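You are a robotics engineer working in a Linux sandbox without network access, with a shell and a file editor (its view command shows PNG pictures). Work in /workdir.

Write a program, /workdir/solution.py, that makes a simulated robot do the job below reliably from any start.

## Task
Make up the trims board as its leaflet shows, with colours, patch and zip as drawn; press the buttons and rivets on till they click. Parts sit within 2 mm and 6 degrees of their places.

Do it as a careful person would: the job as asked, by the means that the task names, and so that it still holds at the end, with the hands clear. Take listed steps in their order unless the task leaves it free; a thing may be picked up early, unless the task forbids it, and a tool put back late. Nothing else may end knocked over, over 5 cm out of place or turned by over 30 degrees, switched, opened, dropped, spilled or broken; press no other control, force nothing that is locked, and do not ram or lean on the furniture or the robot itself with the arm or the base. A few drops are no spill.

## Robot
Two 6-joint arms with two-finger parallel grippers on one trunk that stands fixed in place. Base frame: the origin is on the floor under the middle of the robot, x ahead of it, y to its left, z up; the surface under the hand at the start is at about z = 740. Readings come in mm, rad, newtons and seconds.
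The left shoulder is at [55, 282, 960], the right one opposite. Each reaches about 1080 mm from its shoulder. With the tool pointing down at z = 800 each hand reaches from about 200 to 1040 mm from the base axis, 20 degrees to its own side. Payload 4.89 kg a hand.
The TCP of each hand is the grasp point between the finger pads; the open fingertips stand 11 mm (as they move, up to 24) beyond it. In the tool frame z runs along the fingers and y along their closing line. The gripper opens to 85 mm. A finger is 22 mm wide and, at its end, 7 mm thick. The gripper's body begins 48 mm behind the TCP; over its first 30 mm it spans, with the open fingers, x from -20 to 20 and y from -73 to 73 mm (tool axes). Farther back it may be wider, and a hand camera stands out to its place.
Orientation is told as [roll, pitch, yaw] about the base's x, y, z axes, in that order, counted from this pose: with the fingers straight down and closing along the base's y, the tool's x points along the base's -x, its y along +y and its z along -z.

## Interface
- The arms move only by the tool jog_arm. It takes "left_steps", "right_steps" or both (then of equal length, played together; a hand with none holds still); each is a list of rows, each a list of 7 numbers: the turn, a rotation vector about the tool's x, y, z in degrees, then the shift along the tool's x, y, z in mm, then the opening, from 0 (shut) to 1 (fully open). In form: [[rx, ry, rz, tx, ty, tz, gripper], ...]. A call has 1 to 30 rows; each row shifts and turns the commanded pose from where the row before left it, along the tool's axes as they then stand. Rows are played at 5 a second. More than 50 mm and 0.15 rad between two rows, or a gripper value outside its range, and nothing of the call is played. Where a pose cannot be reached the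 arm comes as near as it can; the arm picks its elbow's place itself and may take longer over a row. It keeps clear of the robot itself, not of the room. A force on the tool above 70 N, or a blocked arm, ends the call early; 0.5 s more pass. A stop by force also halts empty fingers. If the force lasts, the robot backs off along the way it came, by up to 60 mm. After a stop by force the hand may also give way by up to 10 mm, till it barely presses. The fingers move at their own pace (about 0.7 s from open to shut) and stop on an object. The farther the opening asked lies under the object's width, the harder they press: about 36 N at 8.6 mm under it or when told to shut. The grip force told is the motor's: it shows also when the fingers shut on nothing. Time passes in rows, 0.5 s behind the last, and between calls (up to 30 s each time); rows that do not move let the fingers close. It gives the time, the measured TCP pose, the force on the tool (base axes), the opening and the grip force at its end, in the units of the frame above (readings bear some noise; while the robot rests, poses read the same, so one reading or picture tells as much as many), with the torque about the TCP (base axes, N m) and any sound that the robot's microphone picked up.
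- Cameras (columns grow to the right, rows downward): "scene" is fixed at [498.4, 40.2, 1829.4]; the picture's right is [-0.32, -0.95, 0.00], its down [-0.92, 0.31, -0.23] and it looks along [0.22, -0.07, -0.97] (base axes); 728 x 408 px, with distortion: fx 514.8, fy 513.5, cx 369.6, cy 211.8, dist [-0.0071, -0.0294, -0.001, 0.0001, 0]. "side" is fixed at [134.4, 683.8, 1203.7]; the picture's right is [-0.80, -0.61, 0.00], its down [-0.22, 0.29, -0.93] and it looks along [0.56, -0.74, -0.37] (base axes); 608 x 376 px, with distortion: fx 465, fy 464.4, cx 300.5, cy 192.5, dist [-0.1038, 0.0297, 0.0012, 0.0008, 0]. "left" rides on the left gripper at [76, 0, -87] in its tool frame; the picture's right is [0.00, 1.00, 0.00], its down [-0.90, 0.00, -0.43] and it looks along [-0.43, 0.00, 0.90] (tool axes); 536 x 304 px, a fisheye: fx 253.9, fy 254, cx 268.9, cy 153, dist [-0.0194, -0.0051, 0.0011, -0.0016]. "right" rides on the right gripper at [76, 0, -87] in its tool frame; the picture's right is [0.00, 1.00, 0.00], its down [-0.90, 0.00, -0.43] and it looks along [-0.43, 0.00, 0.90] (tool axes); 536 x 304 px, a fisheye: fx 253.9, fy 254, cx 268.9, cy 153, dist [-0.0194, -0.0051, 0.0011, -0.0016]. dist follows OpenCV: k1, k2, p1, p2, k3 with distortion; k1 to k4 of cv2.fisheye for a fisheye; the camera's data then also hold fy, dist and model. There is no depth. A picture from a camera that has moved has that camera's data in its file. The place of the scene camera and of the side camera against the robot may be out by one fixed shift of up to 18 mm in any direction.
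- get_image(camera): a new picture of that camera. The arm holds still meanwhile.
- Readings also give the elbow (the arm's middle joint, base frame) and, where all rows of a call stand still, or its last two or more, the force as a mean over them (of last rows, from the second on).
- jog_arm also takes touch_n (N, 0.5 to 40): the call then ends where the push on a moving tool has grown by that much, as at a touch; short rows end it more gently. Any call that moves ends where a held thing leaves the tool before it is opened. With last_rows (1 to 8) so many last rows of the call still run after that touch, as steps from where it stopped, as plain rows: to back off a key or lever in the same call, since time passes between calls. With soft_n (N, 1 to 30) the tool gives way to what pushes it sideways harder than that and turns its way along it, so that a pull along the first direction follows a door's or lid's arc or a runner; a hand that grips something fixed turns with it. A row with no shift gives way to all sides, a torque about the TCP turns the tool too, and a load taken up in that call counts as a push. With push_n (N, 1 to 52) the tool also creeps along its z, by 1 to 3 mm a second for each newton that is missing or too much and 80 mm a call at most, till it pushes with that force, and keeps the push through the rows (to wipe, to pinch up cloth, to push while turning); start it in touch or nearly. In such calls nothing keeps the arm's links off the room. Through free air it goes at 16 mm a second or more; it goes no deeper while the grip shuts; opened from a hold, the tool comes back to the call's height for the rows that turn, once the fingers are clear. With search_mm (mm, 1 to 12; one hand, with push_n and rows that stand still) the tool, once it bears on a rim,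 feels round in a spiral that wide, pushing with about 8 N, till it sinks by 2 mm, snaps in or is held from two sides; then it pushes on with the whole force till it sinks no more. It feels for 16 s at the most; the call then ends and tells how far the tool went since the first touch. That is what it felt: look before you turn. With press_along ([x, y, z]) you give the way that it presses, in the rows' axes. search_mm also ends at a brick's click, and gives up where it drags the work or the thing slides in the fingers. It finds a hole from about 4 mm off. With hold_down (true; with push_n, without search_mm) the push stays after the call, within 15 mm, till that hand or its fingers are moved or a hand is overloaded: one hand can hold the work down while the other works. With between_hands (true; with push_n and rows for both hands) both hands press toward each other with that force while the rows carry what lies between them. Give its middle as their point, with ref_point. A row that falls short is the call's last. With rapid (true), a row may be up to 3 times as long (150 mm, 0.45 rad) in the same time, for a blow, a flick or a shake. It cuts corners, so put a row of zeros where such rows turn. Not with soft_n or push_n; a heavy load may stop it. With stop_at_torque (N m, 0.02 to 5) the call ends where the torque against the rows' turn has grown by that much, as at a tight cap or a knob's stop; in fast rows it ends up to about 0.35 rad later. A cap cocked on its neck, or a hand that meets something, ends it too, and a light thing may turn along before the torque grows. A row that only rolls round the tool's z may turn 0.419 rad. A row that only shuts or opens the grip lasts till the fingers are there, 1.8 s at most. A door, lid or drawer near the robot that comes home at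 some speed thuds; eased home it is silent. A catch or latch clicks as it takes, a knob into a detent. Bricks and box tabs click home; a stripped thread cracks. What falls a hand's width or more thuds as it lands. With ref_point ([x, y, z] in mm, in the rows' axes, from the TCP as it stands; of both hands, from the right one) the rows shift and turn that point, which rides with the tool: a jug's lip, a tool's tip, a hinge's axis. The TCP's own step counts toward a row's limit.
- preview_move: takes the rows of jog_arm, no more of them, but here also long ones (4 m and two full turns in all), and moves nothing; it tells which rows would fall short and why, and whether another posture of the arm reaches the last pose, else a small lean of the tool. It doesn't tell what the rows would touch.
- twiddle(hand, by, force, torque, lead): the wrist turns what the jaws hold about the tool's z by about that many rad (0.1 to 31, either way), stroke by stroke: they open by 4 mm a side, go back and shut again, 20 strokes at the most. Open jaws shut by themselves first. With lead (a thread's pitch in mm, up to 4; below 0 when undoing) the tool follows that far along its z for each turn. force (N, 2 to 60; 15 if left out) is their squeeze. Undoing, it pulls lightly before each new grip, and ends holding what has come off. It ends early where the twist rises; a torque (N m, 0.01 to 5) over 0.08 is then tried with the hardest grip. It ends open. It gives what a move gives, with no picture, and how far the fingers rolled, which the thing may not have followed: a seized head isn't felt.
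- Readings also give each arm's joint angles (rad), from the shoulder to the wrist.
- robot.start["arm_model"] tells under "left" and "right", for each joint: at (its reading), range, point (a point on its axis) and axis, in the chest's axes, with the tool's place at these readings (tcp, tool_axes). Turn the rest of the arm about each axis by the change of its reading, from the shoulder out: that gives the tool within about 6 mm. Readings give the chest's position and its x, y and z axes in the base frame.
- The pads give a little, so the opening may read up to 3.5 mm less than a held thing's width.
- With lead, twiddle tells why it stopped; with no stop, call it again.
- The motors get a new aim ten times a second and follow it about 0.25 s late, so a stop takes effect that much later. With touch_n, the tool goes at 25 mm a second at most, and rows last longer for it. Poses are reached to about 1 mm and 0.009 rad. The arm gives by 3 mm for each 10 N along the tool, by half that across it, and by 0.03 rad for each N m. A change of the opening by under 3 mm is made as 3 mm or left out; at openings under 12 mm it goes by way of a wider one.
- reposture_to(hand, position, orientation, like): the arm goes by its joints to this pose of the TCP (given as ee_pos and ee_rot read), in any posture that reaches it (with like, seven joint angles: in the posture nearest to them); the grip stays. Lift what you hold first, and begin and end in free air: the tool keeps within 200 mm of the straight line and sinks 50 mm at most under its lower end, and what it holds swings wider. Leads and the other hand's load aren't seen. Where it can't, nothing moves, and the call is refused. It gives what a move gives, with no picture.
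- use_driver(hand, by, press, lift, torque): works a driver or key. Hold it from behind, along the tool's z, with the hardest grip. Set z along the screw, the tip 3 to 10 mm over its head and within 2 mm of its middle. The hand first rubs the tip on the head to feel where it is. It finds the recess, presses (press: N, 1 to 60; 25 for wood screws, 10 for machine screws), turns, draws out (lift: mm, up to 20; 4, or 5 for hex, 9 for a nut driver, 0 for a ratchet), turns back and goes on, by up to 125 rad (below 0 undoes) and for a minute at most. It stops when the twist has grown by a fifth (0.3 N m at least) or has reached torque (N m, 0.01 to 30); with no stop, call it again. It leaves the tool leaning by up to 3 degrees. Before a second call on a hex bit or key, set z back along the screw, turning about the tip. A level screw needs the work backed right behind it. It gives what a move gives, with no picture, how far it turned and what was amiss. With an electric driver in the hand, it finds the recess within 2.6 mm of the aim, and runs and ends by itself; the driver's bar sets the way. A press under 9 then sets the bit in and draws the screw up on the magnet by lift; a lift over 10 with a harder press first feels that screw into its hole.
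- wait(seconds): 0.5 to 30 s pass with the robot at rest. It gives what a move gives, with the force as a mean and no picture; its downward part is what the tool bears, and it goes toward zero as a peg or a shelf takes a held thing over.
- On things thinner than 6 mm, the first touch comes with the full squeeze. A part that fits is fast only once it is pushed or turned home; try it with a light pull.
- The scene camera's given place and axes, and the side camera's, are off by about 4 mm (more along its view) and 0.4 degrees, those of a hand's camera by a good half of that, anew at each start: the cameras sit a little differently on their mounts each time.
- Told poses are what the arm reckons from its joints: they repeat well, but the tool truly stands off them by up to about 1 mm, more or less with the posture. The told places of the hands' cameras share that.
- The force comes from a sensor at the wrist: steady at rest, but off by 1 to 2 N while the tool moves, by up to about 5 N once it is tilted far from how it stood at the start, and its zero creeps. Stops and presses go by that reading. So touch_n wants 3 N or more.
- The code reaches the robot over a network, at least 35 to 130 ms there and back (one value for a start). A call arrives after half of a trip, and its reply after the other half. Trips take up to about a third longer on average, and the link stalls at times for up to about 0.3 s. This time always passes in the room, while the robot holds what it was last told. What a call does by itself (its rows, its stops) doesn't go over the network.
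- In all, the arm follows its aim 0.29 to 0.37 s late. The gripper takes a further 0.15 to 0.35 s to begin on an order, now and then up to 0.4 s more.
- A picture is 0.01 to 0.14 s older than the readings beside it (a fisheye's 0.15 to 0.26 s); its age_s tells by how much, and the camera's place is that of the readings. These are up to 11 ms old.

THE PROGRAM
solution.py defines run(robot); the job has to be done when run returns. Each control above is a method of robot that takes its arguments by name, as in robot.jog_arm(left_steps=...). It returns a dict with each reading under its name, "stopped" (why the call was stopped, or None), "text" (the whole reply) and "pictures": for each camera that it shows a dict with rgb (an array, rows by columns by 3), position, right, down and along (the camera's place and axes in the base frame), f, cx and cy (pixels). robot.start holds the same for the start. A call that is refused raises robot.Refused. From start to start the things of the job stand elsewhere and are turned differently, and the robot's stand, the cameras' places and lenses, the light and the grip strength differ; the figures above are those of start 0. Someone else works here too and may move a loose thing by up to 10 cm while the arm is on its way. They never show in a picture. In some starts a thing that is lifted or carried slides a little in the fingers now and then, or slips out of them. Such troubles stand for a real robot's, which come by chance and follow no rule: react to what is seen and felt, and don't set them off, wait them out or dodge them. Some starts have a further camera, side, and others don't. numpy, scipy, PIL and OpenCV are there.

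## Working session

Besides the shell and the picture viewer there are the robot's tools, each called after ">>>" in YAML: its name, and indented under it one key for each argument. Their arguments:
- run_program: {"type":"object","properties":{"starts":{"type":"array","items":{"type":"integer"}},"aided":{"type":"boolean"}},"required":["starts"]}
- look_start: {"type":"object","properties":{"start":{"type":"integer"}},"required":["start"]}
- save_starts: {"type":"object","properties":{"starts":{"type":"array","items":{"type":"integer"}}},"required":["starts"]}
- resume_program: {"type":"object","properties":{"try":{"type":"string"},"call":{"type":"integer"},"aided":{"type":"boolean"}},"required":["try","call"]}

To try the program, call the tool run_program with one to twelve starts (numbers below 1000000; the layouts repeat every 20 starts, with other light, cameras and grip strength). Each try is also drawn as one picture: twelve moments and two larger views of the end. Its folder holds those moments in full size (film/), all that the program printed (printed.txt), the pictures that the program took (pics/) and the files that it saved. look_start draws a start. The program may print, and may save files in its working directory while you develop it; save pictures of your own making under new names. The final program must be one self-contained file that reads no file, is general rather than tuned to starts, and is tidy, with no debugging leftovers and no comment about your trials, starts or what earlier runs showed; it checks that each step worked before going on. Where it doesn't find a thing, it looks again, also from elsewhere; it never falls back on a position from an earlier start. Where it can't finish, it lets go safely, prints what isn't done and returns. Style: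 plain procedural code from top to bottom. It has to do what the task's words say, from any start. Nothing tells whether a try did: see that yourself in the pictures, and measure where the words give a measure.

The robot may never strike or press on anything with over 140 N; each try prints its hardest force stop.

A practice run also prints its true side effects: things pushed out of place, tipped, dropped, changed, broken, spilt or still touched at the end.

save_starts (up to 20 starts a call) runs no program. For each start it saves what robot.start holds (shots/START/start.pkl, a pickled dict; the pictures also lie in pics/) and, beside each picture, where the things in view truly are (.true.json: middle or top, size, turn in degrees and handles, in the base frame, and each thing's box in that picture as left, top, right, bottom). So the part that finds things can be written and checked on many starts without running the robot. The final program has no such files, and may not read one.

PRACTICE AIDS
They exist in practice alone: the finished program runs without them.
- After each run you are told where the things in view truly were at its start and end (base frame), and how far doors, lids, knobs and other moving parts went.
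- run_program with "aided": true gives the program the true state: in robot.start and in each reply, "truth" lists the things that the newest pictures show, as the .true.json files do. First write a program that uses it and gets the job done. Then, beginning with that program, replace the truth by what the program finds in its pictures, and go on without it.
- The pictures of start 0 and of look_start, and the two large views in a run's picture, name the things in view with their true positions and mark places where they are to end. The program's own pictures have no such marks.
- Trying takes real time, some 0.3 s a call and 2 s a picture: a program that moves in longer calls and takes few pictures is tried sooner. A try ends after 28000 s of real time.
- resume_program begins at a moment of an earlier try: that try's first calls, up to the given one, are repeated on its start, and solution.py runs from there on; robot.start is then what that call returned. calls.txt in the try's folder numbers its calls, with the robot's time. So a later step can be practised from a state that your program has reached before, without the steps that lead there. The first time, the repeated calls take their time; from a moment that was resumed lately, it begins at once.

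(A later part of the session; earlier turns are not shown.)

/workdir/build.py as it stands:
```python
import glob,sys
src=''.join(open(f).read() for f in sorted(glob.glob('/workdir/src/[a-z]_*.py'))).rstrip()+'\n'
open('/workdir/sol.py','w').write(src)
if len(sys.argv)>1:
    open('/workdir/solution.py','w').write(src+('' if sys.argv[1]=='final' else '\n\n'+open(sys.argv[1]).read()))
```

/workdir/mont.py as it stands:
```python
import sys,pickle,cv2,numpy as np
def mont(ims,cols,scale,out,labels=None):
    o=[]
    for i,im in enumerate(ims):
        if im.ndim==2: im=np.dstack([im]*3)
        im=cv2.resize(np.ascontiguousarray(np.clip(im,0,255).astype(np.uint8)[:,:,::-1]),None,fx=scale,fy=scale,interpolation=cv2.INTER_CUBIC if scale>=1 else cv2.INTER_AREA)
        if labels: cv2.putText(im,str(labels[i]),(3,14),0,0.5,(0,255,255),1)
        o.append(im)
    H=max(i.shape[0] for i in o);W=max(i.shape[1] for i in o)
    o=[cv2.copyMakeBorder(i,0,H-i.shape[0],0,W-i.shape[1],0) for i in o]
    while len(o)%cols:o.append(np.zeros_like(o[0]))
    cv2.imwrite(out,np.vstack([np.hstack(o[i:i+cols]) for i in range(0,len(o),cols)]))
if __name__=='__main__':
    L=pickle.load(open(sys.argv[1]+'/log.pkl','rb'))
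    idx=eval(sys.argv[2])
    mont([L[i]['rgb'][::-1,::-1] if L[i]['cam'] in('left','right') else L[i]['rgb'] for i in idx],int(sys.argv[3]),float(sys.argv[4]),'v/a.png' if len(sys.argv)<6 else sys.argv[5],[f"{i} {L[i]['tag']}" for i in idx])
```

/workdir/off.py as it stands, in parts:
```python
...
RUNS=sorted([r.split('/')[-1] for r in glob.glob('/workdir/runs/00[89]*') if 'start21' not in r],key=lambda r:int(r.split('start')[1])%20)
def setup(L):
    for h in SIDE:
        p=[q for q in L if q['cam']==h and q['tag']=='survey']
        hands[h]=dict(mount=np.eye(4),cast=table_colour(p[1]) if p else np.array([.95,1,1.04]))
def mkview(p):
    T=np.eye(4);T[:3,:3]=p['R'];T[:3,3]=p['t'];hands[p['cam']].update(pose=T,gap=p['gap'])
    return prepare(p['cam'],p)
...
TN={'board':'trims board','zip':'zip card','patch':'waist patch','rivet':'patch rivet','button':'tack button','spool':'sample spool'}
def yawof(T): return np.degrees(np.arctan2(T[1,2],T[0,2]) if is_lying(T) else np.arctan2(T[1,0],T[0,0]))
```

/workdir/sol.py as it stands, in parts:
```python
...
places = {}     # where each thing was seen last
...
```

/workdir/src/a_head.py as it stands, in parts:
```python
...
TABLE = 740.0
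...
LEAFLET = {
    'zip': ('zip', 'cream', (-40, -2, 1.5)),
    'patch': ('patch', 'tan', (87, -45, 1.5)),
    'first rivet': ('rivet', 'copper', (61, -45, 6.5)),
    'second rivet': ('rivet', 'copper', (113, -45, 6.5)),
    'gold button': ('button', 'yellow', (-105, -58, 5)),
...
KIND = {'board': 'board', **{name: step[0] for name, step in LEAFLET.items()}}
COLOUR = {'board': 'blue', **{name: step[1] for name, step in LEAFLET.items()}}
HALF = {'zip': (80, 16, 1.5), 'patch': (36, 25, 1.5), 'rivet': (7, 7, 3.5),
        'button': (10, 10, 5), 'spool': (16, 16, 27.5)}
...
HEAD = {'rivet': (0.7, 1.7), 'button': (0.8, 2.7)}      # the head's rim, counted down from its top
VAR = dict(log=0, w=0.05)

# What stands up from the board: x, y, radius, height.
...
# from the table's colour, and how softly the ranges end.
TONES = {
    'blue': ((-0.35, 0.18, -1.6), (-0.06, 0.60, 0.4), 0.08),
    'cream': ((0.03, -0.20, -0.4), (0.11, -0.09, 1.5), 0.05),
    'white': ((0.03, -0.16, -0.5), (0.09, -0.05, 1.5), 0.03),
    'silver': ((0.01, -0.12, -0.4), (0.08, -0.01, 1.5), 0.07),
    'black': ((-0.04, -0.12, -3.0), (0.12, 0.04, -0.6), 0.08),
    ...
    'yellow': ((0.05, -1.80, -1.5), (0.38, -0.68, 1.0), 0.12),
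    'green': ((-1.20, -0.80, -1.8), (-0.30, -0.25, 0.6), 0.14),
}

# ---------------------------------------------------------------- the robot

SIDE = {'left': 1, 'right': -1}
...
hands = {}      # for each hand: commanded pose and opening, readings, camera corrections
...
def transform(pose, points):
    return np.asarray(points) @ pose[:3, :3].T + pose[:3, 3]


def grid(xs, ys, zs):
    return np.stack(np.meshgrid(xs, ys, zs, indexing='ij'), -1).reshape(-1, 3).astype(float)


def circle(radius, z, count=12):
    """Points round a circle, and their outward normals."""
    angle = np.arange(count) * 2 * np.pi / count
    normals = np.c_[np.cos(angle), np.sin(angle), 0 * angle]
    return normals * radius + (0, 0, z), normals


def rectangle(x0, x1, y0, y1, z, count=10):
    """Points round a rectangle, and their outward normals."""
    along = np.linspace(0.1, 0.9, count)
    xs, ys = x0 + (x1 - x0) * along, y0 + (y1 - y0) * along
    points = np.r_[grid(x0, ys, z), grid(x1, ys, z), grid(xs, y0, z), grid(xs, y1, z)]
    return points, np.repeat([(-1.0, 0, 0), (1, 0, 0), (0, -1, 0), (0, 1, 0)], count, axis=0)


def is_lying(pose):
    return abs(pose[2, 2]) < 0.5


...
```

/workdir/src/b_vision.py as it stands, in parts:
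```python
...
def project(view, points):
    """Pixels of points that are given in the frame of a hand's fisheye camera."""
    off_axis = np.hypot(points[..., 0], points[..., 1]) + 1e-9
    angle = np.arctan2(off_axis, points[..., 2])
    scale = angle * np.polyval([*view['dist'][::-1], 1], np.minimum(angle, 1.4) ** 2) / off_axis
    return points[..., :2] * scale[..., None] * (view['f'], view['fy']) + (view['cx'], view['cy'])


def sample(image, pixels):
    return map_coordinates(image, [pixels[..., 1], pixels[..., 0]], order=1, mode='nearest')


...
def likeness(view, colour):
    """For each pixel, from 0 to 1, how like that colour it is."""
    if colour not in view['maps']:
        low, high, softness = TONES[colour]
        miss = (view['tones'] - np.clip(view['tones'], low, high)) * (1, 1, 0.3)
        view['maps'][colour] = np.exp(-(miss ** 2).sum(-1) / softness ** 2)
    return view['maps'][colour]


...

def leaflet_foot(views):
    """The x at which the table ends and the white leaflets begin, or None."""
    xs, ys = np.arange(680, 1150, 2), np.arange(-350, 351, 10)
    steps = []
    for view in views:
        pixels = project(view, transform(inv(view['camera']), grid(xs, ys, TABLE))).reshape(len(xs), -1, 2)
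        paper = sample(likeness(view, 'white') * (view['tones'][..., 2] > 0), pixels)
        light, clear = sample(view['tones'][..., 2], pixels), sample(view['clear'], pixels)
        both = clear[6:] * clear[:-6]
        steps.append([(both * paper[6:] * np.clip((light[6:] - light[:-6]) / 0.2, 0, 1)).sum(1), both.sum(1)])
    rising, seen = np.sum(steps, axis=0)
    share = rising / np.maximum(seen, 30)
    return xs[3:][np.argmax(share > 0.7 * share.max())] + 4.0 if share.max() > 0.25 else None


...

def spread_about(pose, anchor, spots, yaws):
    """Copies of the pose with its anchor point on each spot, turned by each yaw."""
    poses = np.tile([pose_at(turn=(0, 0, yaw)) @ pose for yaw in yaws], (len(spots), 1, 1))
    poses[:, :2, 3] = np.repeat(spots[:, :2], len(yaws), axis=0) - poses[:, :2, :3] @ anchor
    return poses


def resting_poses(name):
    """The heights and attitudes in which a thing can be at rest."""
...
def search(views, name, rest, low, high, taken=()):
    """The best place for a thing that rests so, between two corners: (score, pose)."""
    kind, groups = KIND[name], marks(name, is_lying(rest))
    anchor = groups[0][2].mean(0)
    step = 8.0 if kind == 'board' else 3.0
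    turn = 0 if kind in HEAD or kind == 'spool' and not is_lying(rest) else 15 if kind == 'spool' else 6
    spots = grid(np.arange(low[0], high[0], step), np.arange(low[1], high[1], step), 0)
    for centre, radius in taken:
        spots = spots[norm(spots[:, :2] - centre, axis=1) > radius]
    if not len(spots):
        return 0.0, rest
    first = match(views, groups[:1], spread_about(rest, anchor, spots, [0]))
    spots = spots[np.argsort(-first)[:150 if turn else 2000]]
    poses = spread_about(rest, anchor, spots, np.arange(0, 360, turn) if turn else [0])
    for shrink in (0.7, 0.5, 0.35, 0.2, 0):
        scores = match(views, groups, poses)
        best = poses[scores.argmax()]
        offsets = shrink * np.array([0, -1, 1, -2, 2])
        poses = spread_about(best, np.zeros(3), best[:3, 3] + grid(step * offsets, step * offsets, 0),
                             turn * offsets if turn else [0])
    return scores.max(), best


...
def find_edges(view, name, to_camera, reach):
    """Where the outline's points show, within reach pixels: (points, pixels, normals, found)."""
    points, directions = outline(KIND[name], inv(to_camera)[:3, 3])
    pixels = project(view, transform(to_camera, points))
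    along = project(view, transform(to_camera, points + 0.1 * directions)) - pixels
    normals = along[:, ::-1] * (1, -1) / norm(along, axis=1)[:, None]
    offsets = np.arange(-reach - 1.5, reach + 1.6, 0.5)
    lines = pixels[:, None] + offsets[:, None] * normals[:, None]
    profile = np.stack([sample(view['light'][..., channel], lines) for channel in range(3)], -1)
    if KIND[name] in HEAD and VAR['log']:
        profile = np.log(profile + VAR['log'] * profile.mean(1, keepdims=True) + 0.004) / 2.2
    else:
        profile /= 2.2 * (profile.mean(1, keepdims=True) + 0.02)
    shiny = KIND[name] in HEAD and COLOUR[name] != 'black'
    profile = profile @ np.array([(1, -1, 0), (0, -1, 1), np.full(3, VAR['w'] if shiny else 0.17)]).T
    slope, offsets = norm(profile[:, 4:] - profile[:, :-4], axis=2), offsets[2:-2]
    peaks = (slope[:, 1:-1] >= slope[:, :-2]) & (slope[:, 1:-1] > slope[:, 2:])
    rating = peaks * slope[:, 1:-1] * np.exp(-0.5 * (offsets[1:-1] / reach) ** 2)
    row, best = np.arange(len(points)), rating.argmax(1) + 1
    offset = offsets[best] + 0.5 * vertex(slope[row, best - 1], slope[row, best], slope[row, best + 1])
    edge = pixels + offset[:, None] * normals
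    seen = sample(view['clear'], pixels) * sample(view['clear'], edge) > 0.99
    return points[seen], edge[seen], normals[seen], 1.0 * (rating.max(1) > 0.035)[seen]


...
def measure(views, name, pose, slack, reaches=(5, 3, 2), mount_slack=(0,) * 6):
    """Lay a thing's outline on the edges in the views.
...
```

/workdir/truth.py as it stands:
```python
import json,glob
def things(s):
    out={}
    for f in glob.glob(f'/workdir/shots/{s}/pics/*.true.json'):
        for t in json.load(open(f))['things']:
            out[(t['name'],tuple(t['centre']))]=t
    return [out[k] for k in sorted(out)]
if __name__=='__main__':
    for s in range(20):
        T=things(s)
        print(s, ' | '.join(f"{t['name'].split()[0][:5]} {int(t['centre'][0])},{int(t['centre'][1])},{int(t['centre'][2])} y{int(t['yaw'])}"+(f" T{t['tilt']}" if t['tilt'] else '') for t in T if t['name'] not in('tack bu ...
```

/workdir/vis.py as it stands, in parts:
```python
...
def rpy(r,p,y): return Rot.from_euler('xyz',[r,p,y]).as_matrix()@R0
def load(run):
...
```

```bash
cd /workdir && python3 - <<'E'
s=open('src/b_vision.py').read()
a=s.index("    if KIND[name] in HEAD and VAR['log']");b=s.index("    slope, offsets = norm(")
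s=s[:a]+"""    profile /= 2.2 * (profile.mean(1, keepdims=True) + 0.02)
    profile = profile @ np.array([(1, -1, 0), (0, -1, 1), (0.15, 0.15, 0.15)]).T
"""+s[b:]
a=s.index("def leaflet_foot(");b=s.index("def spread_about(")
s=s[:a]+'''def table_area(views):
    """Two corners of the part of the table that lies before the leaflets, or None."""
    xs, ys = np.arange(450, 1150, 2), np.arange(-800, 801, 10)
    rising = compared = bare = seen = 0
    for view in views:
        pixels = project(view, transform(inv(view['camera']), grid(xs, ys, TABLE))).reshape(len(xs), -1, 2)
        light, clear = sample(view['tones'][..., 2], pixels), sample(view['clear'], pixels)
        paper = sample(likeness(view, 'white'), pixels) * (light > 0)
        both = clear[6:] * clear[:-6] * (abs(ys) < 350)
        rising = rising + (both * paper[6:] * np.clip((light[6:] - light[:-6]) / 0.2, 0, 1)).sum(1)
        compared = compared + both.sum(1)
        bare, seen = bare + clear * sample(likeness(view, 'table'), pixels), seen + clear
    step = rising / np.maximum(compared, 30)
    foot = xs[4 + np.argmax(step > 0.7 * step.max())]
    across = ys[bare[xs < foot].sum(0) > 0.4 * seen[xs < foot].sum(0) + 5]
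    if step.max() < 0.25 or len(across) < 5:
        return None
    return np.array([(foot - 480, across.min()), (foot, across.max())], float)


def marks(name, lying=False):
    """What tells a thing: groups of (colour, share of the points that show it, points).

    A share of 0 stands for points that must not show it. The first group looks alike at any yaw.
    """
    kind, colour = KIND[name], COLOUR[name]
    if kind == 'board':
        return [('blue', 1, np.r_[circle(40, 0)[0], circle(80, 0)[0]]),
                ('blue', 1, rectangle(-125, 125, -85, 85, 0, 4)[0]),
                ('blue', 0, rectangle(-138, 138, -98, 98, -5, 4)[0]),
                ('white', 1, rectangle(57, 119, 27, 75, 0, 2)[0])]
    if kind == 'zip':
        return [('red', 1, circle(2, 6, 4)[0] + (-39, 0, 0)),
                ('blue', 0.9, grid((-20, 5, 30, 58), (-9, 9), 2)),
                ('cream', 0.9, grid((-76, -69, 69, 76), (-10, 10), 1.5))]
    if kind == 'patch':
        return [('red', 0.8, circle(1, 1.5, 4)[0] + (0, -17, 0)),
                ('red', 1, grid(np.linspace(-27, 27, 8), -17, 1.5)),
                ('red', 0, rectangle(-34, 34, -24, -10, 1.5, 3)[0]),
                ('tan', 0.9, grid((-32, -16, 0, 16, 32), (-7, 4, 21), 1.5))]
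    if kind == 'spool' and lying:
        around = np.r_[grid(0, (-23, 23), (-18, 0, 18)), grid(0, (-9, 9), (-38, 38))]
        return [(colour, 1, np.r_[grid(0, (-9, 9), (-9, 9)), grid(0, 0, (-12, 0, 12))]),
                (colour, 1, grid(0, (-11, 0, 11), (-15, 15))),
                (colour, 1, grid(-15, 0, (-19, 0, 19))),
                (colour, 0, around), ('ground', 0.8, around)]
    if kind == 'spool':
        return [('cream', 1, np.r_[circle(8, 27.5, 6)[0], circle(13, 27.5)[0]]),
                ('cream', 0, circle(20, 27.5)[0]),
                ('dark', 0.7, circle(1, 27.5, 4)[0]),
                (colour, 0.4, np.r_[circle(9, -22, 4)[0], circle(9, -10, 4)[0]])]
    radius, _, top = HALF[kind]
    around = circle(radius + 5, top - 1)[0]
    return [(colour, 1, np.r_[circle(0.3 * radius, top, 4)[0], circle(0.7 * radius, top - 1, 8)[0]]),
            (colour, 0, around), ('ground', 0.9, around)]


def match(views, groups, poses):
    """For each of many poses, from 0 to 1, how well the views show those marks there."""
    score = np.ones(len(poses))
    for colour, share, points in groups:
        spots = points @ poses[:, :3, :3].transpose(0, 2, 1) + poses[:, None, :3, 3]
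        shown = seen = 0
        for view in views:
            rays = transform(inv(view['camera']), spots)
            pixels = project(view, rays)
            weight = sample(view['clear'], pixels) * (400 / np.maximum(norm(rays, axis=2), 300)) ** 6
            shown = shown + (weight * sample(likeness(view, colour), pixels)).mean(1)
            seen = seen + weight.mean(1)
        shown = shown / np.maximum(seen, 0.1)
        score *= np.minimum(shown / share, 1) if share else (1 - shown) ** 2
    return score


'''+s[b:]
s=s.replace('''    if colour not in view['maps']:
        low, high, softness = TONES[colour]
        miss = (view['tones'] - np.clip(view['tones'], low, high)) * (1, 1, 0.3)
        view['maps'][colour] = np.exp(-(miss ** 2).sum(-1) / softness ** 2)
''','''    if colour not in view['maps']:
        ranges = [TONES[each] for each in (GROUND if colour == 'ground' else [colour])]
        misses = [(view['tones'] - np.clip(view['tones'], low, high)) / soft for low, high, soft in ranges]
        view['maps'][colour] = np.exp(-(np.square(misses) @ (1, 1, 0.1)).min(0))
''')
open('src/b_vision.py','w').write(s)
s=open('src/a_head.py').read()
s=s.replace("\nVAR = dict(log=0, w=0.05)","")
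s=s.replace("""TONES = {
""","""TONES = {
    'table': ((-0.02, -0.02, -0.7), (0.02, 0.02, 0.6), 0.03),
    'wood': ((0.16, -0.42, -0.8), (0.28, -0.26, 0.6), 0.06),
    'dark': ((-1.00, -1.00, -3.0), (1.00, 1.00, -0.3), 0.10),
""")
s=s.replace("""0.6), 0.14),
}
""","""0.6), 0.14),
}
GROUND = ('table', 'wood', 'blue', 'tan')
""")
open('src/a_head.py','w').write(s)
E
cat > t1.py <<'E'
from off import *
CAL=pickle.load(open('cal.pkl','rb'))
for r in RUNS:
    L=load(r);setup(L);n=int(r.split('start')[1])%20;T=things(n)
    for h in SIDE: hands[h]['mount']=CAL[r,h]
    V=[mkview(p) for p in L if p['tag']=='survey'];t0=time.time()
    ar=table_area(V[1::2]);foot=ar[1,0];lf=[t['centre'][0] for p in L for t in p['truth'] if 'leaflet' in t['name']]
    o=f'{n:2d} {foot-(lf[0]-96) if lf and foot else foot} {ar[:,1]}';taken=[]
    for name in ['board']+sorted(LEAFLET,key=lambda n:COLOUR[n] in('white','silver')):
        R=resting_poses(name);R=[R[0]]+([R[1],R[3]] if KIND[name]=='spool' else [])
        f=lambda tk:max([search(V,name,q,ar[0],ar[1]-[10,0],tk) for q in R],key=lambda a:a[0])
        tk=taken if KIND[name] in('rivet','button','spool') else []
        s,P=f(tk);s2,P2=f(tk+[(P[:2,3],50)]) if name not in('first rivet','board','zip','patch') else (0,0)
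        if name!='board':taken.append((P[:2,3],HALF[KIND[name]][1]+8))
        t=min([t for t in T if t['name']==TN[KIND[name]]],key=lambda t:norm(t['centre'][:2]-P[:2,3]));e=norm(t['centre'][:2]-P[:2,3])
        dy=(yawof(P)-t['yaw']+180)%360-180
        if t['tilt']:dy=abs(dy)-90
        o+=f"|{name[:3]} {s*100:.0f}/{s2*100:.0f} {e:.0f}"+(f" y{dy:.0f}" if KIND[name] in('board','zip','patch') or t['tilt'] else '')+(' !!' if e>6 or bool(t['tilt'])!=is_lying(P) else '')
    print(o,flush=True)
E
python3 t1.py
```

```text
 0 2.0 [-490.  440.]|boa 90/0 2 y-1|zip 100/0 4 y0|pat 89/0 1 y2|fir 91/0 2|sec 92/33 2|gol 96/36 1|bla 92/48 2|red 95/38 2|yel 72/4 2|gre 98/0 2 y4|sil 95/20 3|whi 47/41 1
 1 6.0 [-590.  340.]|boa 89/0 2 y0|zip 92/0 1 y-1|pat 71/0 3 y-1|fir 90/0 2|sec 89/44 1|gol 92/32 2|bla 65/39 3|red 87/48 1|yel 66/5 9 !!|gre 70/0 3|sil 20/14 588 !!|whi 46/53 305 !!
 2 0.0 [-390.  540.]|boa 93/0 1 y-1|zip 100/0 1 y-1|pat 80/0 1 y-1|fir 94/0 2|sec 92/41 2|gol 98/16 1|bla 82/32 0|red 93/40 1|yel 39/5 2|gre 78/0 3|sil 99/15 1|whi 48/56 214 !!Traceback (most recent call last):
  File "/workdir/t1.py", line 7, in <module>
    ar=table_area(V[1::2]);foot=ar[1,0];lf=[t['centre'][0] for p in L for t in p['truth'] if 'leaflet' in t['name']]
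                                ~~^^^^^
TypeError: 'NoneType' object is not subscriptable
```

```bash
cd /workdir && rm -f v/a.png && cat > t.py <<'E'
from off import *
A=[];la=[]
for i,r in enumerate(RUNS):
    L=load(r);setup(L);V=[mkview(p) for p in L if p['tag']=='survey']
    lf=[t['centre'][0]-96 for p in L for t in p['truth'] if 'leaflet' in t['name']][:1]
    a,b=table_area(V[1::2]),table_area(V)
    print(i,lf,None if a is None else a.ravel()[1:],None if b is None else b.ravel()[1:])
    if a is None and len(A)<8:
        for v in V[1::2]: A+=[v['rgb'][::-1,::-1],(255*likeness(v,'white')*v['clear'])[::-1,::-1]]
mont(A,2,1,'v/a.png')
E
python3 t.py
```

```text
0 [908.0] [-490.  910.  440.] [-490.  910.  440.]
1 [1008.0] [-590. 1018.  340.] [-590. 1018.  340.]
2 [858.0] [-390.  856.  540.] [-390.  856.  540.]
3 [958.0] None [-600.  958.  340.]
4 [958.0] None [-440.  960.  500.]
5 [1008.0] None [-490. 1008.  440.]
6 [958.0] None [-400.  958.  540.]
7 [958.0] None [-550.  958.  400.]
8 [958.0] None [-590.  956.  340.]
9 [908.0] [-590.  912.  340.] [-590.  908.  340.]
10 [808.0] [-450.  812.  490.] [-450.  810.  490.]
11 [858.0] [-440.  860.  490.] [-440.  860.  490.]
12 [958.0] [-500.  962.  440.] [-500.  960.  440.]
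13 [808.0] [-400.  810.  540.] [-400.  806.  540.]
14 [858.0] [-490.  862.  450.] [-490.  860.  440.]
15 [900.0] [-540.  904.  390.] [-540.  904.  390.]
16 [858.0] [-500.  864.  440.] [-500.  860.  440.]
17 [1008.0] [-440. 1008.  490.] [-440. 1008.  490.]
18 [858.0] [-550.  866.  390.] [-550.  858.  390.]
19 [858.0] [-500.  868.  440.] [-500.  862.  440.]
```

View /workdir/v/a.png

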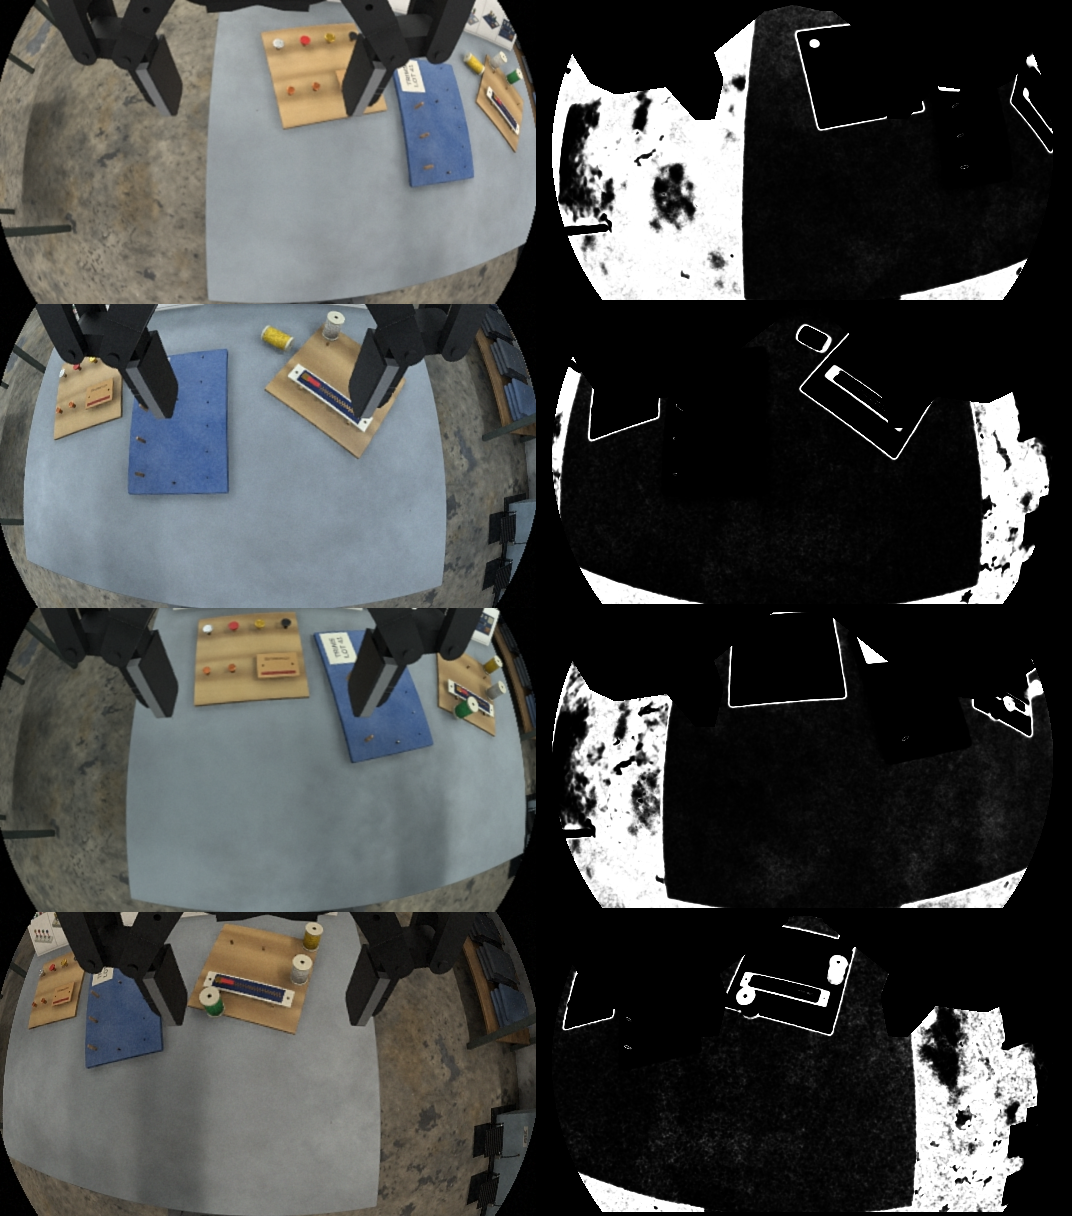

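```bash
cd /workdir && sed -i 's/table_area(V\[1::2\])/table_area(V)/' t1.py && sed -i "s/        if name!='board':taken.append((P\[:2,3\],HALF\[KIND\[name\]\]\[1\]+8))/        taken.append((P[:2,3],HALF[KIND[name]][1]+8) if name!='board' else (transform(P,(88,51,0))[:2],50))/" t1.py && python3 t1.py
```

```text
 0 0.0 [-490.  440.]|boa 90/0 2 y-1|zip 100/0 4 y1|pat 89/0 1 y1|fir 92/0 2|sec 91/33 2|gol 96/36 1|bla 92/48 2|red 95/38 2|yel 72/4 2|gre 98/0 2 y-8|sil 95/24 3|whi 54/34 5 !!
 1 8.0 [-590.  340.]|boa 89/0 3 y0|zip 91/0 1 y-1|pat 71/0 3 y-1|fir 89/0 1|sec 90/44 2|gol 92/32 2|bla 65/39 3|red 87/47 1|yel 66/5 9 !!|gre 70/0 3|sil 20/16 588 !!|whi 53/53 52 !!
 2 -2.0 [-390.  540.]|boa 93/0 3 y-0|zip 100/0 1 y0|pat 80/0 1 y-1|fir 95/0 2|sec 92/41 2|gol 98/16 1|bla 82/33 0|red 93/40 1|yel 39/5 2|gre 78/0 2|sil 99/15 1|whi 56/22 11 !!
 3 0.0 [-590.  340.]|boa 94/0 2 y-1|zip 100/0 1 y-1|pat 83/0 0 y0|fir 90/0 1|sec 90/40 1|gol 99/17 2|bla 95/35 0|red 95/42 1|yel 97/4 1 y7|gre 93/0 1|sil 96/23 1|whi 95/59 11 !!
 4 0.0 [-440.  490.]|boa 90/0 2 y-1|zip 100/0 2 y1|pat 81/0 1 y-0|fir 92/0 1|sec 92/43 0|gol 97/54 1|bla 84/33 0|red 91/33 1|yel 82/5 1|gre 81/0 0|sil 15/15 35 !!|whi 56/48 1
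 5 0.0 [-490.  440.]|boa 89/0 2 y0|zip 92/0 2 y1|pat 84/0 0 y-0|fir 93/0 1|sec 90/44 0|gol 94/49 0|bla 88/34 1|red 93/27 0|yel 98/5 2|gre 97/0 0|sil 95/36 1|whi 76/60 8 !!
 6 0.0 [-390.  540.]|boa 88/0 2 y-0|zip 100/0 1 y1|pat 81/0 1 y-1|fir 96/0 2|sec 96/41 1|gol 98/41 2|bla 88/27 1|red 94/31 1|yel 84/8 1|gre 60/0 2|sil 89/40 2|whi 55/33 5 !!
 7 0.0 [-540.  390.]|boa 92/0 3 y0|zip 100/0 0 y0|pat 85/0 1 y-1|fir 94/0 1|sec 92/37 1|gol 98/20 2|bla 92/45 1|red 92/40 1|yel 81/4 3 y7|gre 94/0 3 y2|sil 96/28 1|whi 81/31 18 !!
 8 0.0 [-590.  340.]|boa 90/0 1 y-0|zip 98/0 4 y-0|pat 86/0 1 y-1|fir 94/0 1|sec 92/35 1|gol 97/48 1|bla 94/37 1|red 92/41 1|yel 99/4 2|gre 69/0 1|sil 48/20 547 !!|whi 60/44 4 !!
 9 -2.0 [-590.  340.]|boa 90/0 2 y-1|zip 93/0 0 y0|pat 80/0 1 y-1|fir 93/0 2|sec 91/41 1|gol 98/16 2|bla 88/36 1|red 93/29 1|yel 100/7 1 y2|gre 80/0 2|sil 95/21 0|whi 88/30 7 !!
10 4.0 [-440.  490.]|boa 86/0 1 y-1|zip 100/0 0 y0|pat 87/0 1 y-2|fir 97/0 1|sec 95/37 1|gol 98/17 1|bla 88/42 1|red 95/37 1|yel 97/4 1 y5|gre 82/0 2 y-0|sil 98/14 2|whi 68/32 3
11 2.0 [-440.  490.]|boa 86/0 1 y-1|zip 100/0 3 y1|pat 33/0 3 y-1|fir 66/0 2|sec 46/28 4|gol 92/17 1|bla 91/40 1|red 92/38 3|yel 96/4 3 y0|gre 59/1 1|sil 84/18 3|whi 95/86 633 y38 !!
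12 0.0 [-490.  440.]|boa 88/0 2 y-1|zip 93/0 2 y-0|pat 81/0 1 y0|fir 89/0 2|sec 88/36 2|gol 95/20 2|bla 86/38 1|red 90/43 2|yel 81/5 14 y-60 !!|gre 50/0 0|sil 17/11 63 !!|whi 73/28 14 !!
13 4.0 [-400.  540.]|boa 88/0 4 y0|zip 100/0 3 y2|pat 92/0 2 y-0|fir 94/0 2|sec 93/34 2|gol 98/19 2|bla 92/38 2|red 95/56 2|yel 56/15 2|gre 91/0 1|sil 95/44 3|whi 91/50 4 y-9
14 2.0 [-490.  440.]|boa 90/0 1 y0|zip 90/0 1 y0|pat 87/0 1 y0|fir 91/0 1|sec 91/35 1|gol 96/48 1|bla 84/37 2|red 92/25 1|yel 30/4 1|gre 91/0 3 y-3|sil 14/8 570 !!|whi 95/24 3 y4
15 6.0 [-540.  390.]|boa 92/0 1 y0|zip 100/0 4 y0|pat 84/0 0 y0|fir 93/0 0|sec 91/40 2|gol 96/32 0|bla 86/33 1|red 93/45 1|yel 78/5 3|gre 98/0 3 y-2|sil 95/15 1|whi 93/51 4 y0
16 0.0 [-490.  440.]|boa 88/0 1 y-1|zip 100/0 2 y1|pat 89/0 1 y-0|fir 94/0 1|sec 94/37 2|gol 97/19 2|bla 92/42 1|red 91/42 3|yel 97/4 3 y2|gre 45/0 2|sil 18/13 602 !!|whi 69/19 3
17 2.0 [-440.  490.]|boa 87/0 1 y0|zip 98/0 0 y-0|pat 83/0 2 y0|fir 82/0 2|sec 77/37 2|gol 95/18 1|bla 85/56 1|red 92/33 2|yel 95/5 2 y-3|gre 70/0 1|sil 81/9 2|whi 67/37 4 y-5
18 0.0 [-540.  390.]|boa 89/0 1 y-0|zip 100/0 1 y-1|pat 82/0 1 y0|fir 94/0 0|sec 90/43 0|gol 92/22 1|bla 88/38 0|red 94/39 1|yel 97/4 2 y-1|gre 90/1 0|sil 94/20 1|whi 87/56 2 y-0
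19 6.0 [-490.  440.]|boa 88/0 2 y-1|zip 100/0 3 y-0|pat 83/0 1 y-1|fir 95/0 1|sec 93/36 0|gol 97/22 1|bla 84/33 1|red 93/31 1|yel 98/4 2 y-4|gre 92/0 2|sil 98/27 1|whi 89/23 1 y-5
```

```bash
cd /workdir && rm -f v/a.png && cat > t.py <<'E'
from off import *
np.set_printoptions(precision=2,suppress=True)
CAL=pickle.load(open('cal.pkl','rb'));A=[];la=[]
for i,r in enumerate(RUNS):
    L=load(r);setup(L);hands['left']['mount']=CAL[r,'left'];T=sorted([t for t in things(i) if t['name']=='tack button'],key=lambda t:-t['centre'][1])
    o=[]
    for p in L:
        if p['cam']!='left' or p['tag'] not in('survey','mid','tack button'):continue
        v=mkview(p);e=[]
        for t in T[0],T[3]:
            uv=project(v,transform(inv(v['camera']),circle(4,4.5)[0]+t['centre']))
            e.append(np.median(sample(v['tones'][...,2],uv)) if sample(v['clear'],uv).min()>.9 else np.nan)
            if i in(1,4,12,14,16,17) and len(o)<4:A.append(cv2.getRectSubPix(v['rgb'],(40,40),tuple(uv.mean(0))));la.append(i)
        o.append('%5.2f %5.2f'%tuple(e))
    print(i,' | '.join(o))
mont(A,8,4,'v/a.png',la)
E
python3 t.py
```

```text
0  0.11 -0.92 |  0.43 -1.03 |  0.33 -0.78 |   nan -1.06 |  0.27 -0.30 |  0.40 -1.12 |  0.41 -0.45
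1 -0.12   nan |  0.12   nan | -0.39 -1.07 | -0.56 -1.04 | -0.21 -0.71 | -0.59 -1.15 | -0.50 -0.86
2 -0.13 -1.29 |   nan -0.89 |  0.33 -0.87 |   nan -1.06 |  0.29 -0.27 |  0.58 -1.12 |  0.64 -0.49
3  0.15 -0.73 |  0.27   nan |  0.23 -1.05 |  0.37 -1.07 |  0.35 -0.92 |  0.26 -1.01 |  0.44 -1.02
4  0.11 -1.03 |  0.50 -0.97 |  0.07 -0.94 |  0.30 -0.98 |  0.16 -0.77 |  0.00 -1.13 |  0.39 -0.86
5  0.23 -1.05 |   nan   nan |   nan -1.08 |  0.32   nan |   nan -1.03 |  0.07   nan |   nan -1.08
6  0.20 -1.00 |   nan -0.74 |  0.23 -1.00 |  0.42 -1.01 |  0.28 -0.87 |  0.19 -1.03 |  0.54 -0.94
7  0.14 -0.89 |  0.27   nan |  0.26 -0.94 |  0.50 -1.06 |  0.18 -0.80 |  0.25 -1.12 |  0.53 -0.88
8  0.15   nan |  0.37   nan |  0.25 -1.00 |  0.46 -1.06 |  0.31 -0.88 |  0.18 -1.07 |  0.51 -0.96
9  0.05 -0.59 |  0.14   nan |  0.13 -1.03 |  0.28 -1.09 |  0.20 -0.88 |  0.21 -1.05 |  0.41 -0.99
10 -0.01 -1.14 |  0.66 -1.07 |  0.64 -1.06 |  0.51 -1.07 |  0.19 -0.78 |  0.25 -1.13 |  0.55 -0.87
11  0.17 -1.07 |   nan -1.00 |  0.22 -1.20 |  0.22 -1.19 |  0.22 -0.88 |  0.16 -1.16 |  0.29 -1.04
12 -0.21 -1.03 |  0.03 -1.00 | -0.21   nan | -0.10 -1.03 | -0.17 -0.32 | -0.15 -1.29 | -0.27 -0.50
13  0.04 -1.35 |   nan -1.19 | -0.25 -1.11 | -0.12 -1.11 | -0.22 -0.86 | -0.04 -1.28 | -0.28 -0.96
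14 -0.20 -0.89 | -0.07 -0.94 | -0.08 -1.01 | -0.17 -0.99 | -0.19 -0.47 | -0.25 -1.30 | -0.29 -0.63
15  0.13 -0.91 |  0.22 -0.97 |  0.39 -0.99 |  0.41 -1.00 |  0.18 -0.65 |  0.26 -1.07 |  0.45 -0.79
16  0.05 -1.08 |  0.44 -0.99 |  0.43 -1.10 |  0.29 -1.10 |  0.12 -0.86 |  0.11 -1.16 |  0.36 -0.93
17  0.52 -1.03 |  0.52 -0.85 |  0.46 -1.05 |  0.48 -1.00 |  0.27 -0.45 |  0.45 -1.10 |  0.49 -0.58
18  0.04 -0.64 |  0.33 -1.01 |  0.29 -1.06 |  0.30 -0.99 |  0.22 -0.51 |  0.31 -1.13 |  0.28 -0.63
19  0.04 -1.09 |  0.46 -0.95 |  0.42 -1.04 |  0.29   nan |  0.24   nan |  0.23 -1.04 |  0.43   nan
```

View /workdir/v/a.png

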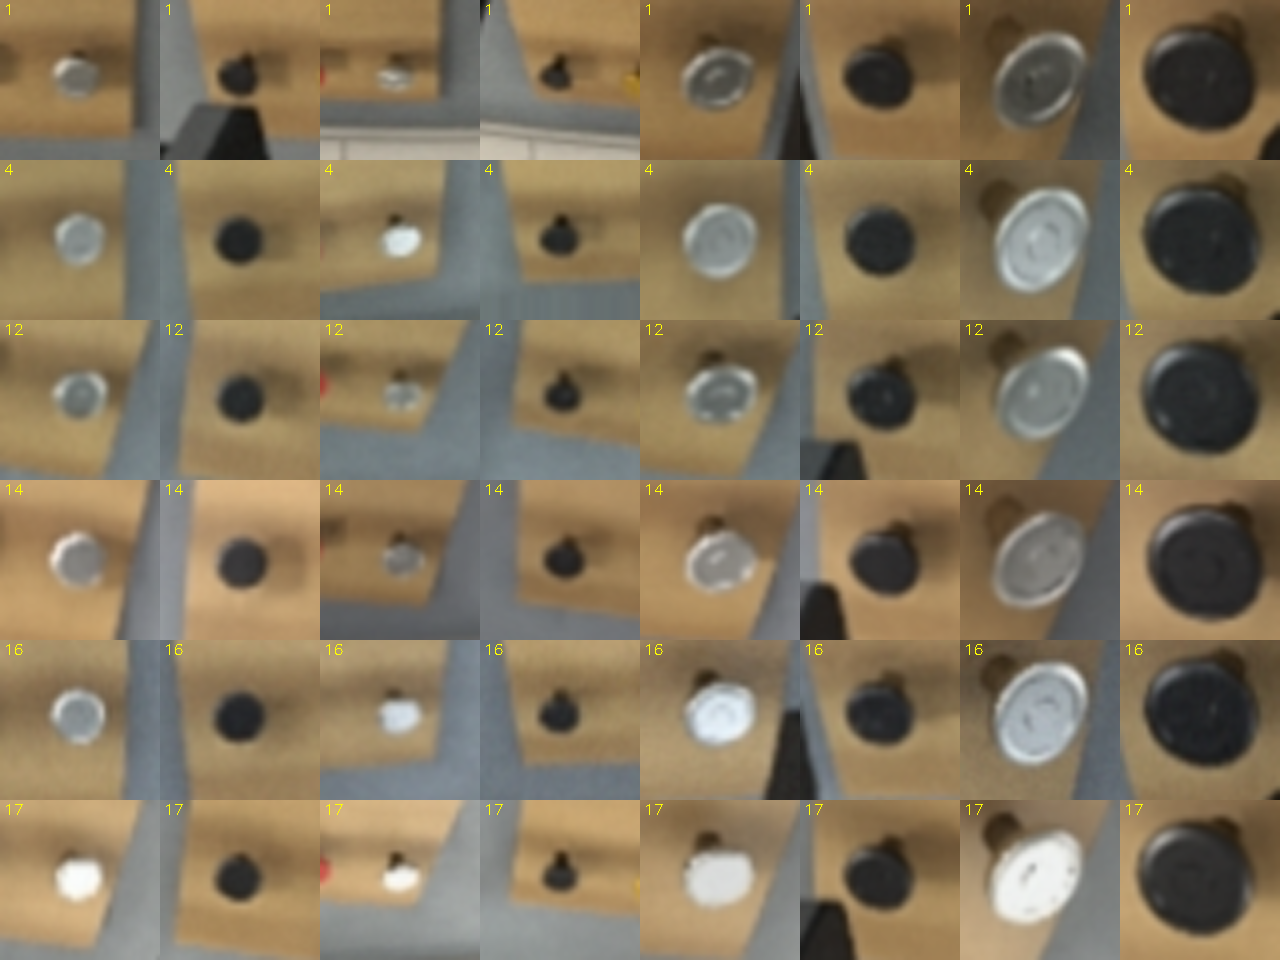

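```bash
cd /workdir && python3 - <<'E'
s=open('src/b_vision.py').read()
s=s.replace("    spots = spots[np.argsort(-first)[:150 if turn else 2000]]\n","    spots = spots[np.argsort(-first)[:200] if turn else first >= 0.3 * first.max()]\n")
s+='''def find(views, name, low, high):
    """The likeliest pose of a part between two corners, or None if nothing there is like it."""
    taken = [(pose[:2, 3], HALF[KIND[other]][1] + 4) for other, pose in places.items()
             if other not in ('board', name) and (KIND[other] != 'patch' or KIND[name] != 'rivet')]
    if COLOUR[name] in ('white', 'silver'):
        taken.append((transform(places['board'], (88, 51, 0))[:2], 45))
    if KIND[name] in ('zip', 'patch'):
        taken = []
    best_rating, best = 0.3, None
    for rest in resting_poses(name):
        score, pose = search(views, name, rest, low, high, taken)
        if score > best_rating:
            nearest = sorted(views, key=lambda view: norm(view['camera'][:3, 3] - pose[:3, 3]))[:3]
            pose, share, _ = measure(nearest, name, pose, sliding(name, pose), (3, 2))
            rating = score ** 0.5 * share ** 2
            if DEBUG: DEBUG.append((round(pose[2, 3]), round(score, 2), round(share, 2)))
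            if rating > best_rating:
                best_rating, best = rating, pose
    return best


def sliding(name, pose, shift=3):
    """The slack of a thing that rests on something level."""
    return shift, shift, 0, 0, 0, 5 if KIND[name] in ('board', 'zip', 'patch') or is_lying(pose) else 0

DEBUG=[0]

'''
s=s.replace("if score > best_rating:","if score > 0.2:")
open('src/b_vision.py','w').write(s)
E
cat > t1.py <<'E'
from off import *
CAL=pickle.load(open('cal.pkl','rb'))
for r in RUNS[int(sys.argv[1])::2]:
    L=load(r);setup(L);n=int(r.split('start')[1])%20;T=things(n)
    for h in SIDE: hands[h]['mount']=CAL[r,h]
    V=[mkview(p) for p in L if p['tag'] in('survey','mid')];t0=time.time()
    ar=table_area(V);places.clear();places['board']=CAL[r,'left','B']
    for name in ['zip','black button','yellow spool','green spool','silver button','white spool']:
        del DEBUG[1:];P=find(V,name,ar[0],ar[1]-[10,0])
        if P is None: print(n,name,'NONE',DEBUG);continue
        places[name]=P
        t=min([t for t in T if t['name']==TN[KIND[name]]],key=lambda t:norm(t['centre'][:2]-P[:2,3]));e=norm(t['centre']-P[:3,3])
        if e>4 or name in('white spool',): print(n,name,'%.0f'%e,t['centre'][2],' '.join('%d:%.2f/%.2f'%d for d in DEBUG[1:]),'!!' if e>4 else '','%.0fs'%(time.time()-t0),flush=True)
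E
export OMP_NUM_THREADS=1; python3 t1.py 0 > o0.txt & (sleep 1; python3 t1.py 1 > o1.txt); wait; cat o0.txt o1.txt
```

```text
0 yellow spool 9 775.0 776:0.83/0.71 768:0.80/0.81 782:0.78/0.66 !! 10s
0 green spool 9 755.0 755:0.99/0.61 763:0.98/0.63 769:0.93/0.62 !! 15s
0 white spool 1 775.0 776:0.58/0.95 768:0.55/0.66 782:0.53/0.73 755:0.52/0.28 763:0.51/0.25 769:0.52/0.25  27s
2 white spool 1 775.0 776:0.41/0.98 768:0.40/0.28 782:0.43/0.92 755:0.71/0.38 763:0.66/0.47 769:0.77/0.45  26s
4 white spool 1 775.0 776:0.52/0.95 768:0.48/0.72 782:0.56/0.75 755:0.72/0.13 763:0.73/0.11 769:0.73/0.07  25s
6 yellow spool 9 775.0 776:0.90/0.74 768:0.91/0.75 782:0.89/0.69 !! 9s
6 green spool NONE [0]
6 white spool 1 775.0 776:0.97/0.91 768:0.92/0.78 782:0.97/0.69 755:0.59/0.37 763:0.59/0.11 769:0.56/0.29  26s
8 green spool NONE [0]
8 white spool 1 775.0 776:0.93/0.81 768:0.91/0.59 782:0.93/0.57 755:0.69/0.32 763:0.70/0.33 769:0.71/0.44  26s
10 yellow spool NONE [0, (776, np.float64(0.34), np.float64(0.29)), (782, np.float64(0.41), np.float64(0.31)), (755, np.float64(0.99), np.float64(0.43)), (763, np.float64(0.95), np.float64(0.51)), (769, np.float64(0.93), np.float64(0.37))]
10 white spool 1 775.0 776:0.57/0.96 768:0.42/0.65 782:0.55/0.76 755:0.64/0.19 763:0.69/0.37 769:0.72/0.33  26s
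12 yellow spool NONE [0, (768, np.float64(0.23), np.float64(0.2)), (755, np.float64(0.88), np.float64(0.35)), (763, np.float64(0.9), np.float64(0.46)), (769, np.float64(0.89), np.float64(0.45))]
12 green spool NONE [0]
12 white spool 1 775.0 776:0.86/0.89 768:0.85/0.75 782:0.84/0.75 755:0.86/0.51 763:0.90/0.52 769:0.90/0.55  26s
14 yellow spool NONE [0, (768, np.float64(0.2), np.float64(0.18)), (755, np.float64(0.48), np.float64(0.28)), (763, np.float64(0.4), np.float64(0.28)), (769, np.float64(0.33), np.float64(0.34))]
14 white spool 0 755.0 776:0.32/0.08 768:0.33/0.10 782:0.32/0.12 755:0.89/0.83 763:0.96/0.62 769:0.94/0.47  28s
16 green spool NONE [0, (768, np.float64(0.21), np.float64(0.2)), (755, np.float64(0.52), np.float64(0.39)), (763, np.float64(0.45), np.float64(0.44)), (769, np.float64(0.38), np.float64(0.46))]
16 white spool 1 775.0 776:0.70/0.98 768:0.57/0.70 782:0.72/0.72 755:0.77/0.31 763:0.82/0.30 769:0.84/0.30  26s
18 white spool 15 755.0 776:0.33/0.20 768:0.40/0.22 782:0.34/0.21 755:0.76/0.35 763:0.83/0.59 769:0.84/0.59 !! 27s
1 yellow spool 8 775.0 776:0.91/0.81 768:0.87/0.59 782:0.91/0.84 755:0.49/0.24 763:0.41/0.60 769:0.40/0.49 !! 10s
1 white spool NONE [0, (776, np.float64(0.33), np.float64(0.21)), (768, np.float64(0.37), np.float64(0.18)), (782, np.float64(0.32), np.float64(0.23)), (755, np.float64(0.83), np.float64(0.24)), (763, np.float64(0.82), np.float64(0.15)), (769, np.float64(0.53), np.float64(0.05))]
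3 white spool 1 775.0 776:0.52/0.98 768:0.47/0.63 782:0.54/0.76 755:0.75/0.21 763:0.79/0.21 769:0.85/0.37  25s
5 green spool 8 775.0 776:0.92/0.80 768:0.78/0.87 782:0.98/0.77 !! 14s
5 white spool 1 775.0 776:0.58/0.96 768:0.49/0.84 782:0.62/0.91 755:0.84/0.34 763:0.83/0.38 769:0.82/0.44  26s
7 white spool 1 775.0 776:0.65/0.98 768:0.60/0.82 782:0.65/0.92 755:0.93/0.25 763:0.94/0.24 769:0.87/0.34  26s
9 white spool 1 775.0 776:0.56/0.99 768:0.45/0.51 782:0.57/0.76 755:0.72/0.32 763:0.67/0.33 769:0.62/0.22  26s
11 white spool 9 755.0 776:0.35/0.18 768:0.36/0.16 782:0.29/0.16 755:0.95/0.00 763:0.87/0.71 769:0.95/0.00 !! 27s
13 white spool 1 755.0 776:0.42/0.24 768:0.43/0.20 782:0.40/0.25 755:0.87/0.93 763:0.88/0.61 769:0.87/0.53  25s
15 yellow spool 8 775.0 776:0.43/0.83 768:0.48/0.67 782:0.46/0.86 755:0.77/0.28 763:0.75/0.29 769:0.73/0.32 !! 10s
15 white spool 1 755.0 776:0.38/0.19 768:0.36/0.17 782:0.41/0.27 755:0.94/0.95 763:0.92/0.61 769:0.89/0.36  27s
17 yellow spool NONE [0, (768, np.float64(0.21), np.float64(0.21)), (755, np.float64(0.99), np.float64(0.48)), (763, np.float64(0.98), np.float64(0.4)), (769, np.float64(0.89), np.float64(0.47))]
17 silver button 10 761.0 761:0.90/0.72 753:0.88/0.74 745:0.84/0.62 759:0.90/0.70 !! 21s
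17 white spool 1 755.0 776:0.40/0.25 768:0.41/0.23 782:0.39/0.27 755:0.69/0.73 763:0.62/0.47 769:0.55/0.28  26s
19 yellow spool 9 755.0 776:0.23/0.21 782:0.24/0.23 755:0.99/0.53 763:0.99/0.65 769:0.99/0.60 !! 10s
19 white spool 1 755.0 776:0.33/0.10 768:0.30/0.19 782:0.32/0.18 755:0.95/0.69 763:0.93/0.35 769:0.91/0.34  27s
```

```bash
cd /workdir && rm -f v/a.png && python3 - <<'E'
import pickle,numpy as np,cv2
from vis import *
A=[]
for s in range(20):
    S=pickle.load(open(f'shots/{s}/start.pkl','rb'))
    for c in('side','scene'):
        p=S['pictures'].get(c)
        if not p or p.get('model')=='fisheye':continue
        C=np.array([p['right'],p['down'],p['along']])
        for h in('left','right'):
            R=rpy(*S[h+'_ee_rot']);t=np.array(S[h+'_ee_pos'])
            P=np.array([[30,0,-80],[0,0,0],[76,0,-87],[101,0,-87],[76,0,-62],[0,0,-48],[0,0,-142],[0,0,-242]])@R.T+t
            X=(P-p['position'])@C.T
            if X[:,2].min()<50:continue
            K=np.array([[p['f'],0,p['cx']],[0,p.get('fy',p['f']),p['cy']],[0,0,1]]);uv=cv2.projectPoints(X,np.zeros(3),np.zeros(3),K,np.array(p.get('dist',np.zeros(5)),float))[0][:,0]
            H,W=p['rgb'].shape[:2];k=p['f']/X[0,2]
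            if not(20<uv[0,0]<W-20 and 20<uv[0,1]<H-20) or abs(X[0,0]/X[0,2])>.9:continue
            n=int(300*k);im=cv2.resize(cv2.getRectSubPix(p['rgb'],(n,n),tuple(uv[0])),(450,450),interpolation=cv2.INTER_CUBIC);im=(255*(im/255)**.6).astype(np.uint8)
            for q in uv[1:]:cv2.circle(im,tuple(map(int,(q-uv[0])*450/n+225)),2,(255,0,0),-1)
            d=P[0]-p['position'];A.append((k*np.hypot(*d[:2])/np.linalg.norm(d),im))
A.sort(key=lambda a:-a[0]);mont([a[1] for a in A[:8]],4,1,'v/a.png')
E
```

```text
(no output)
```

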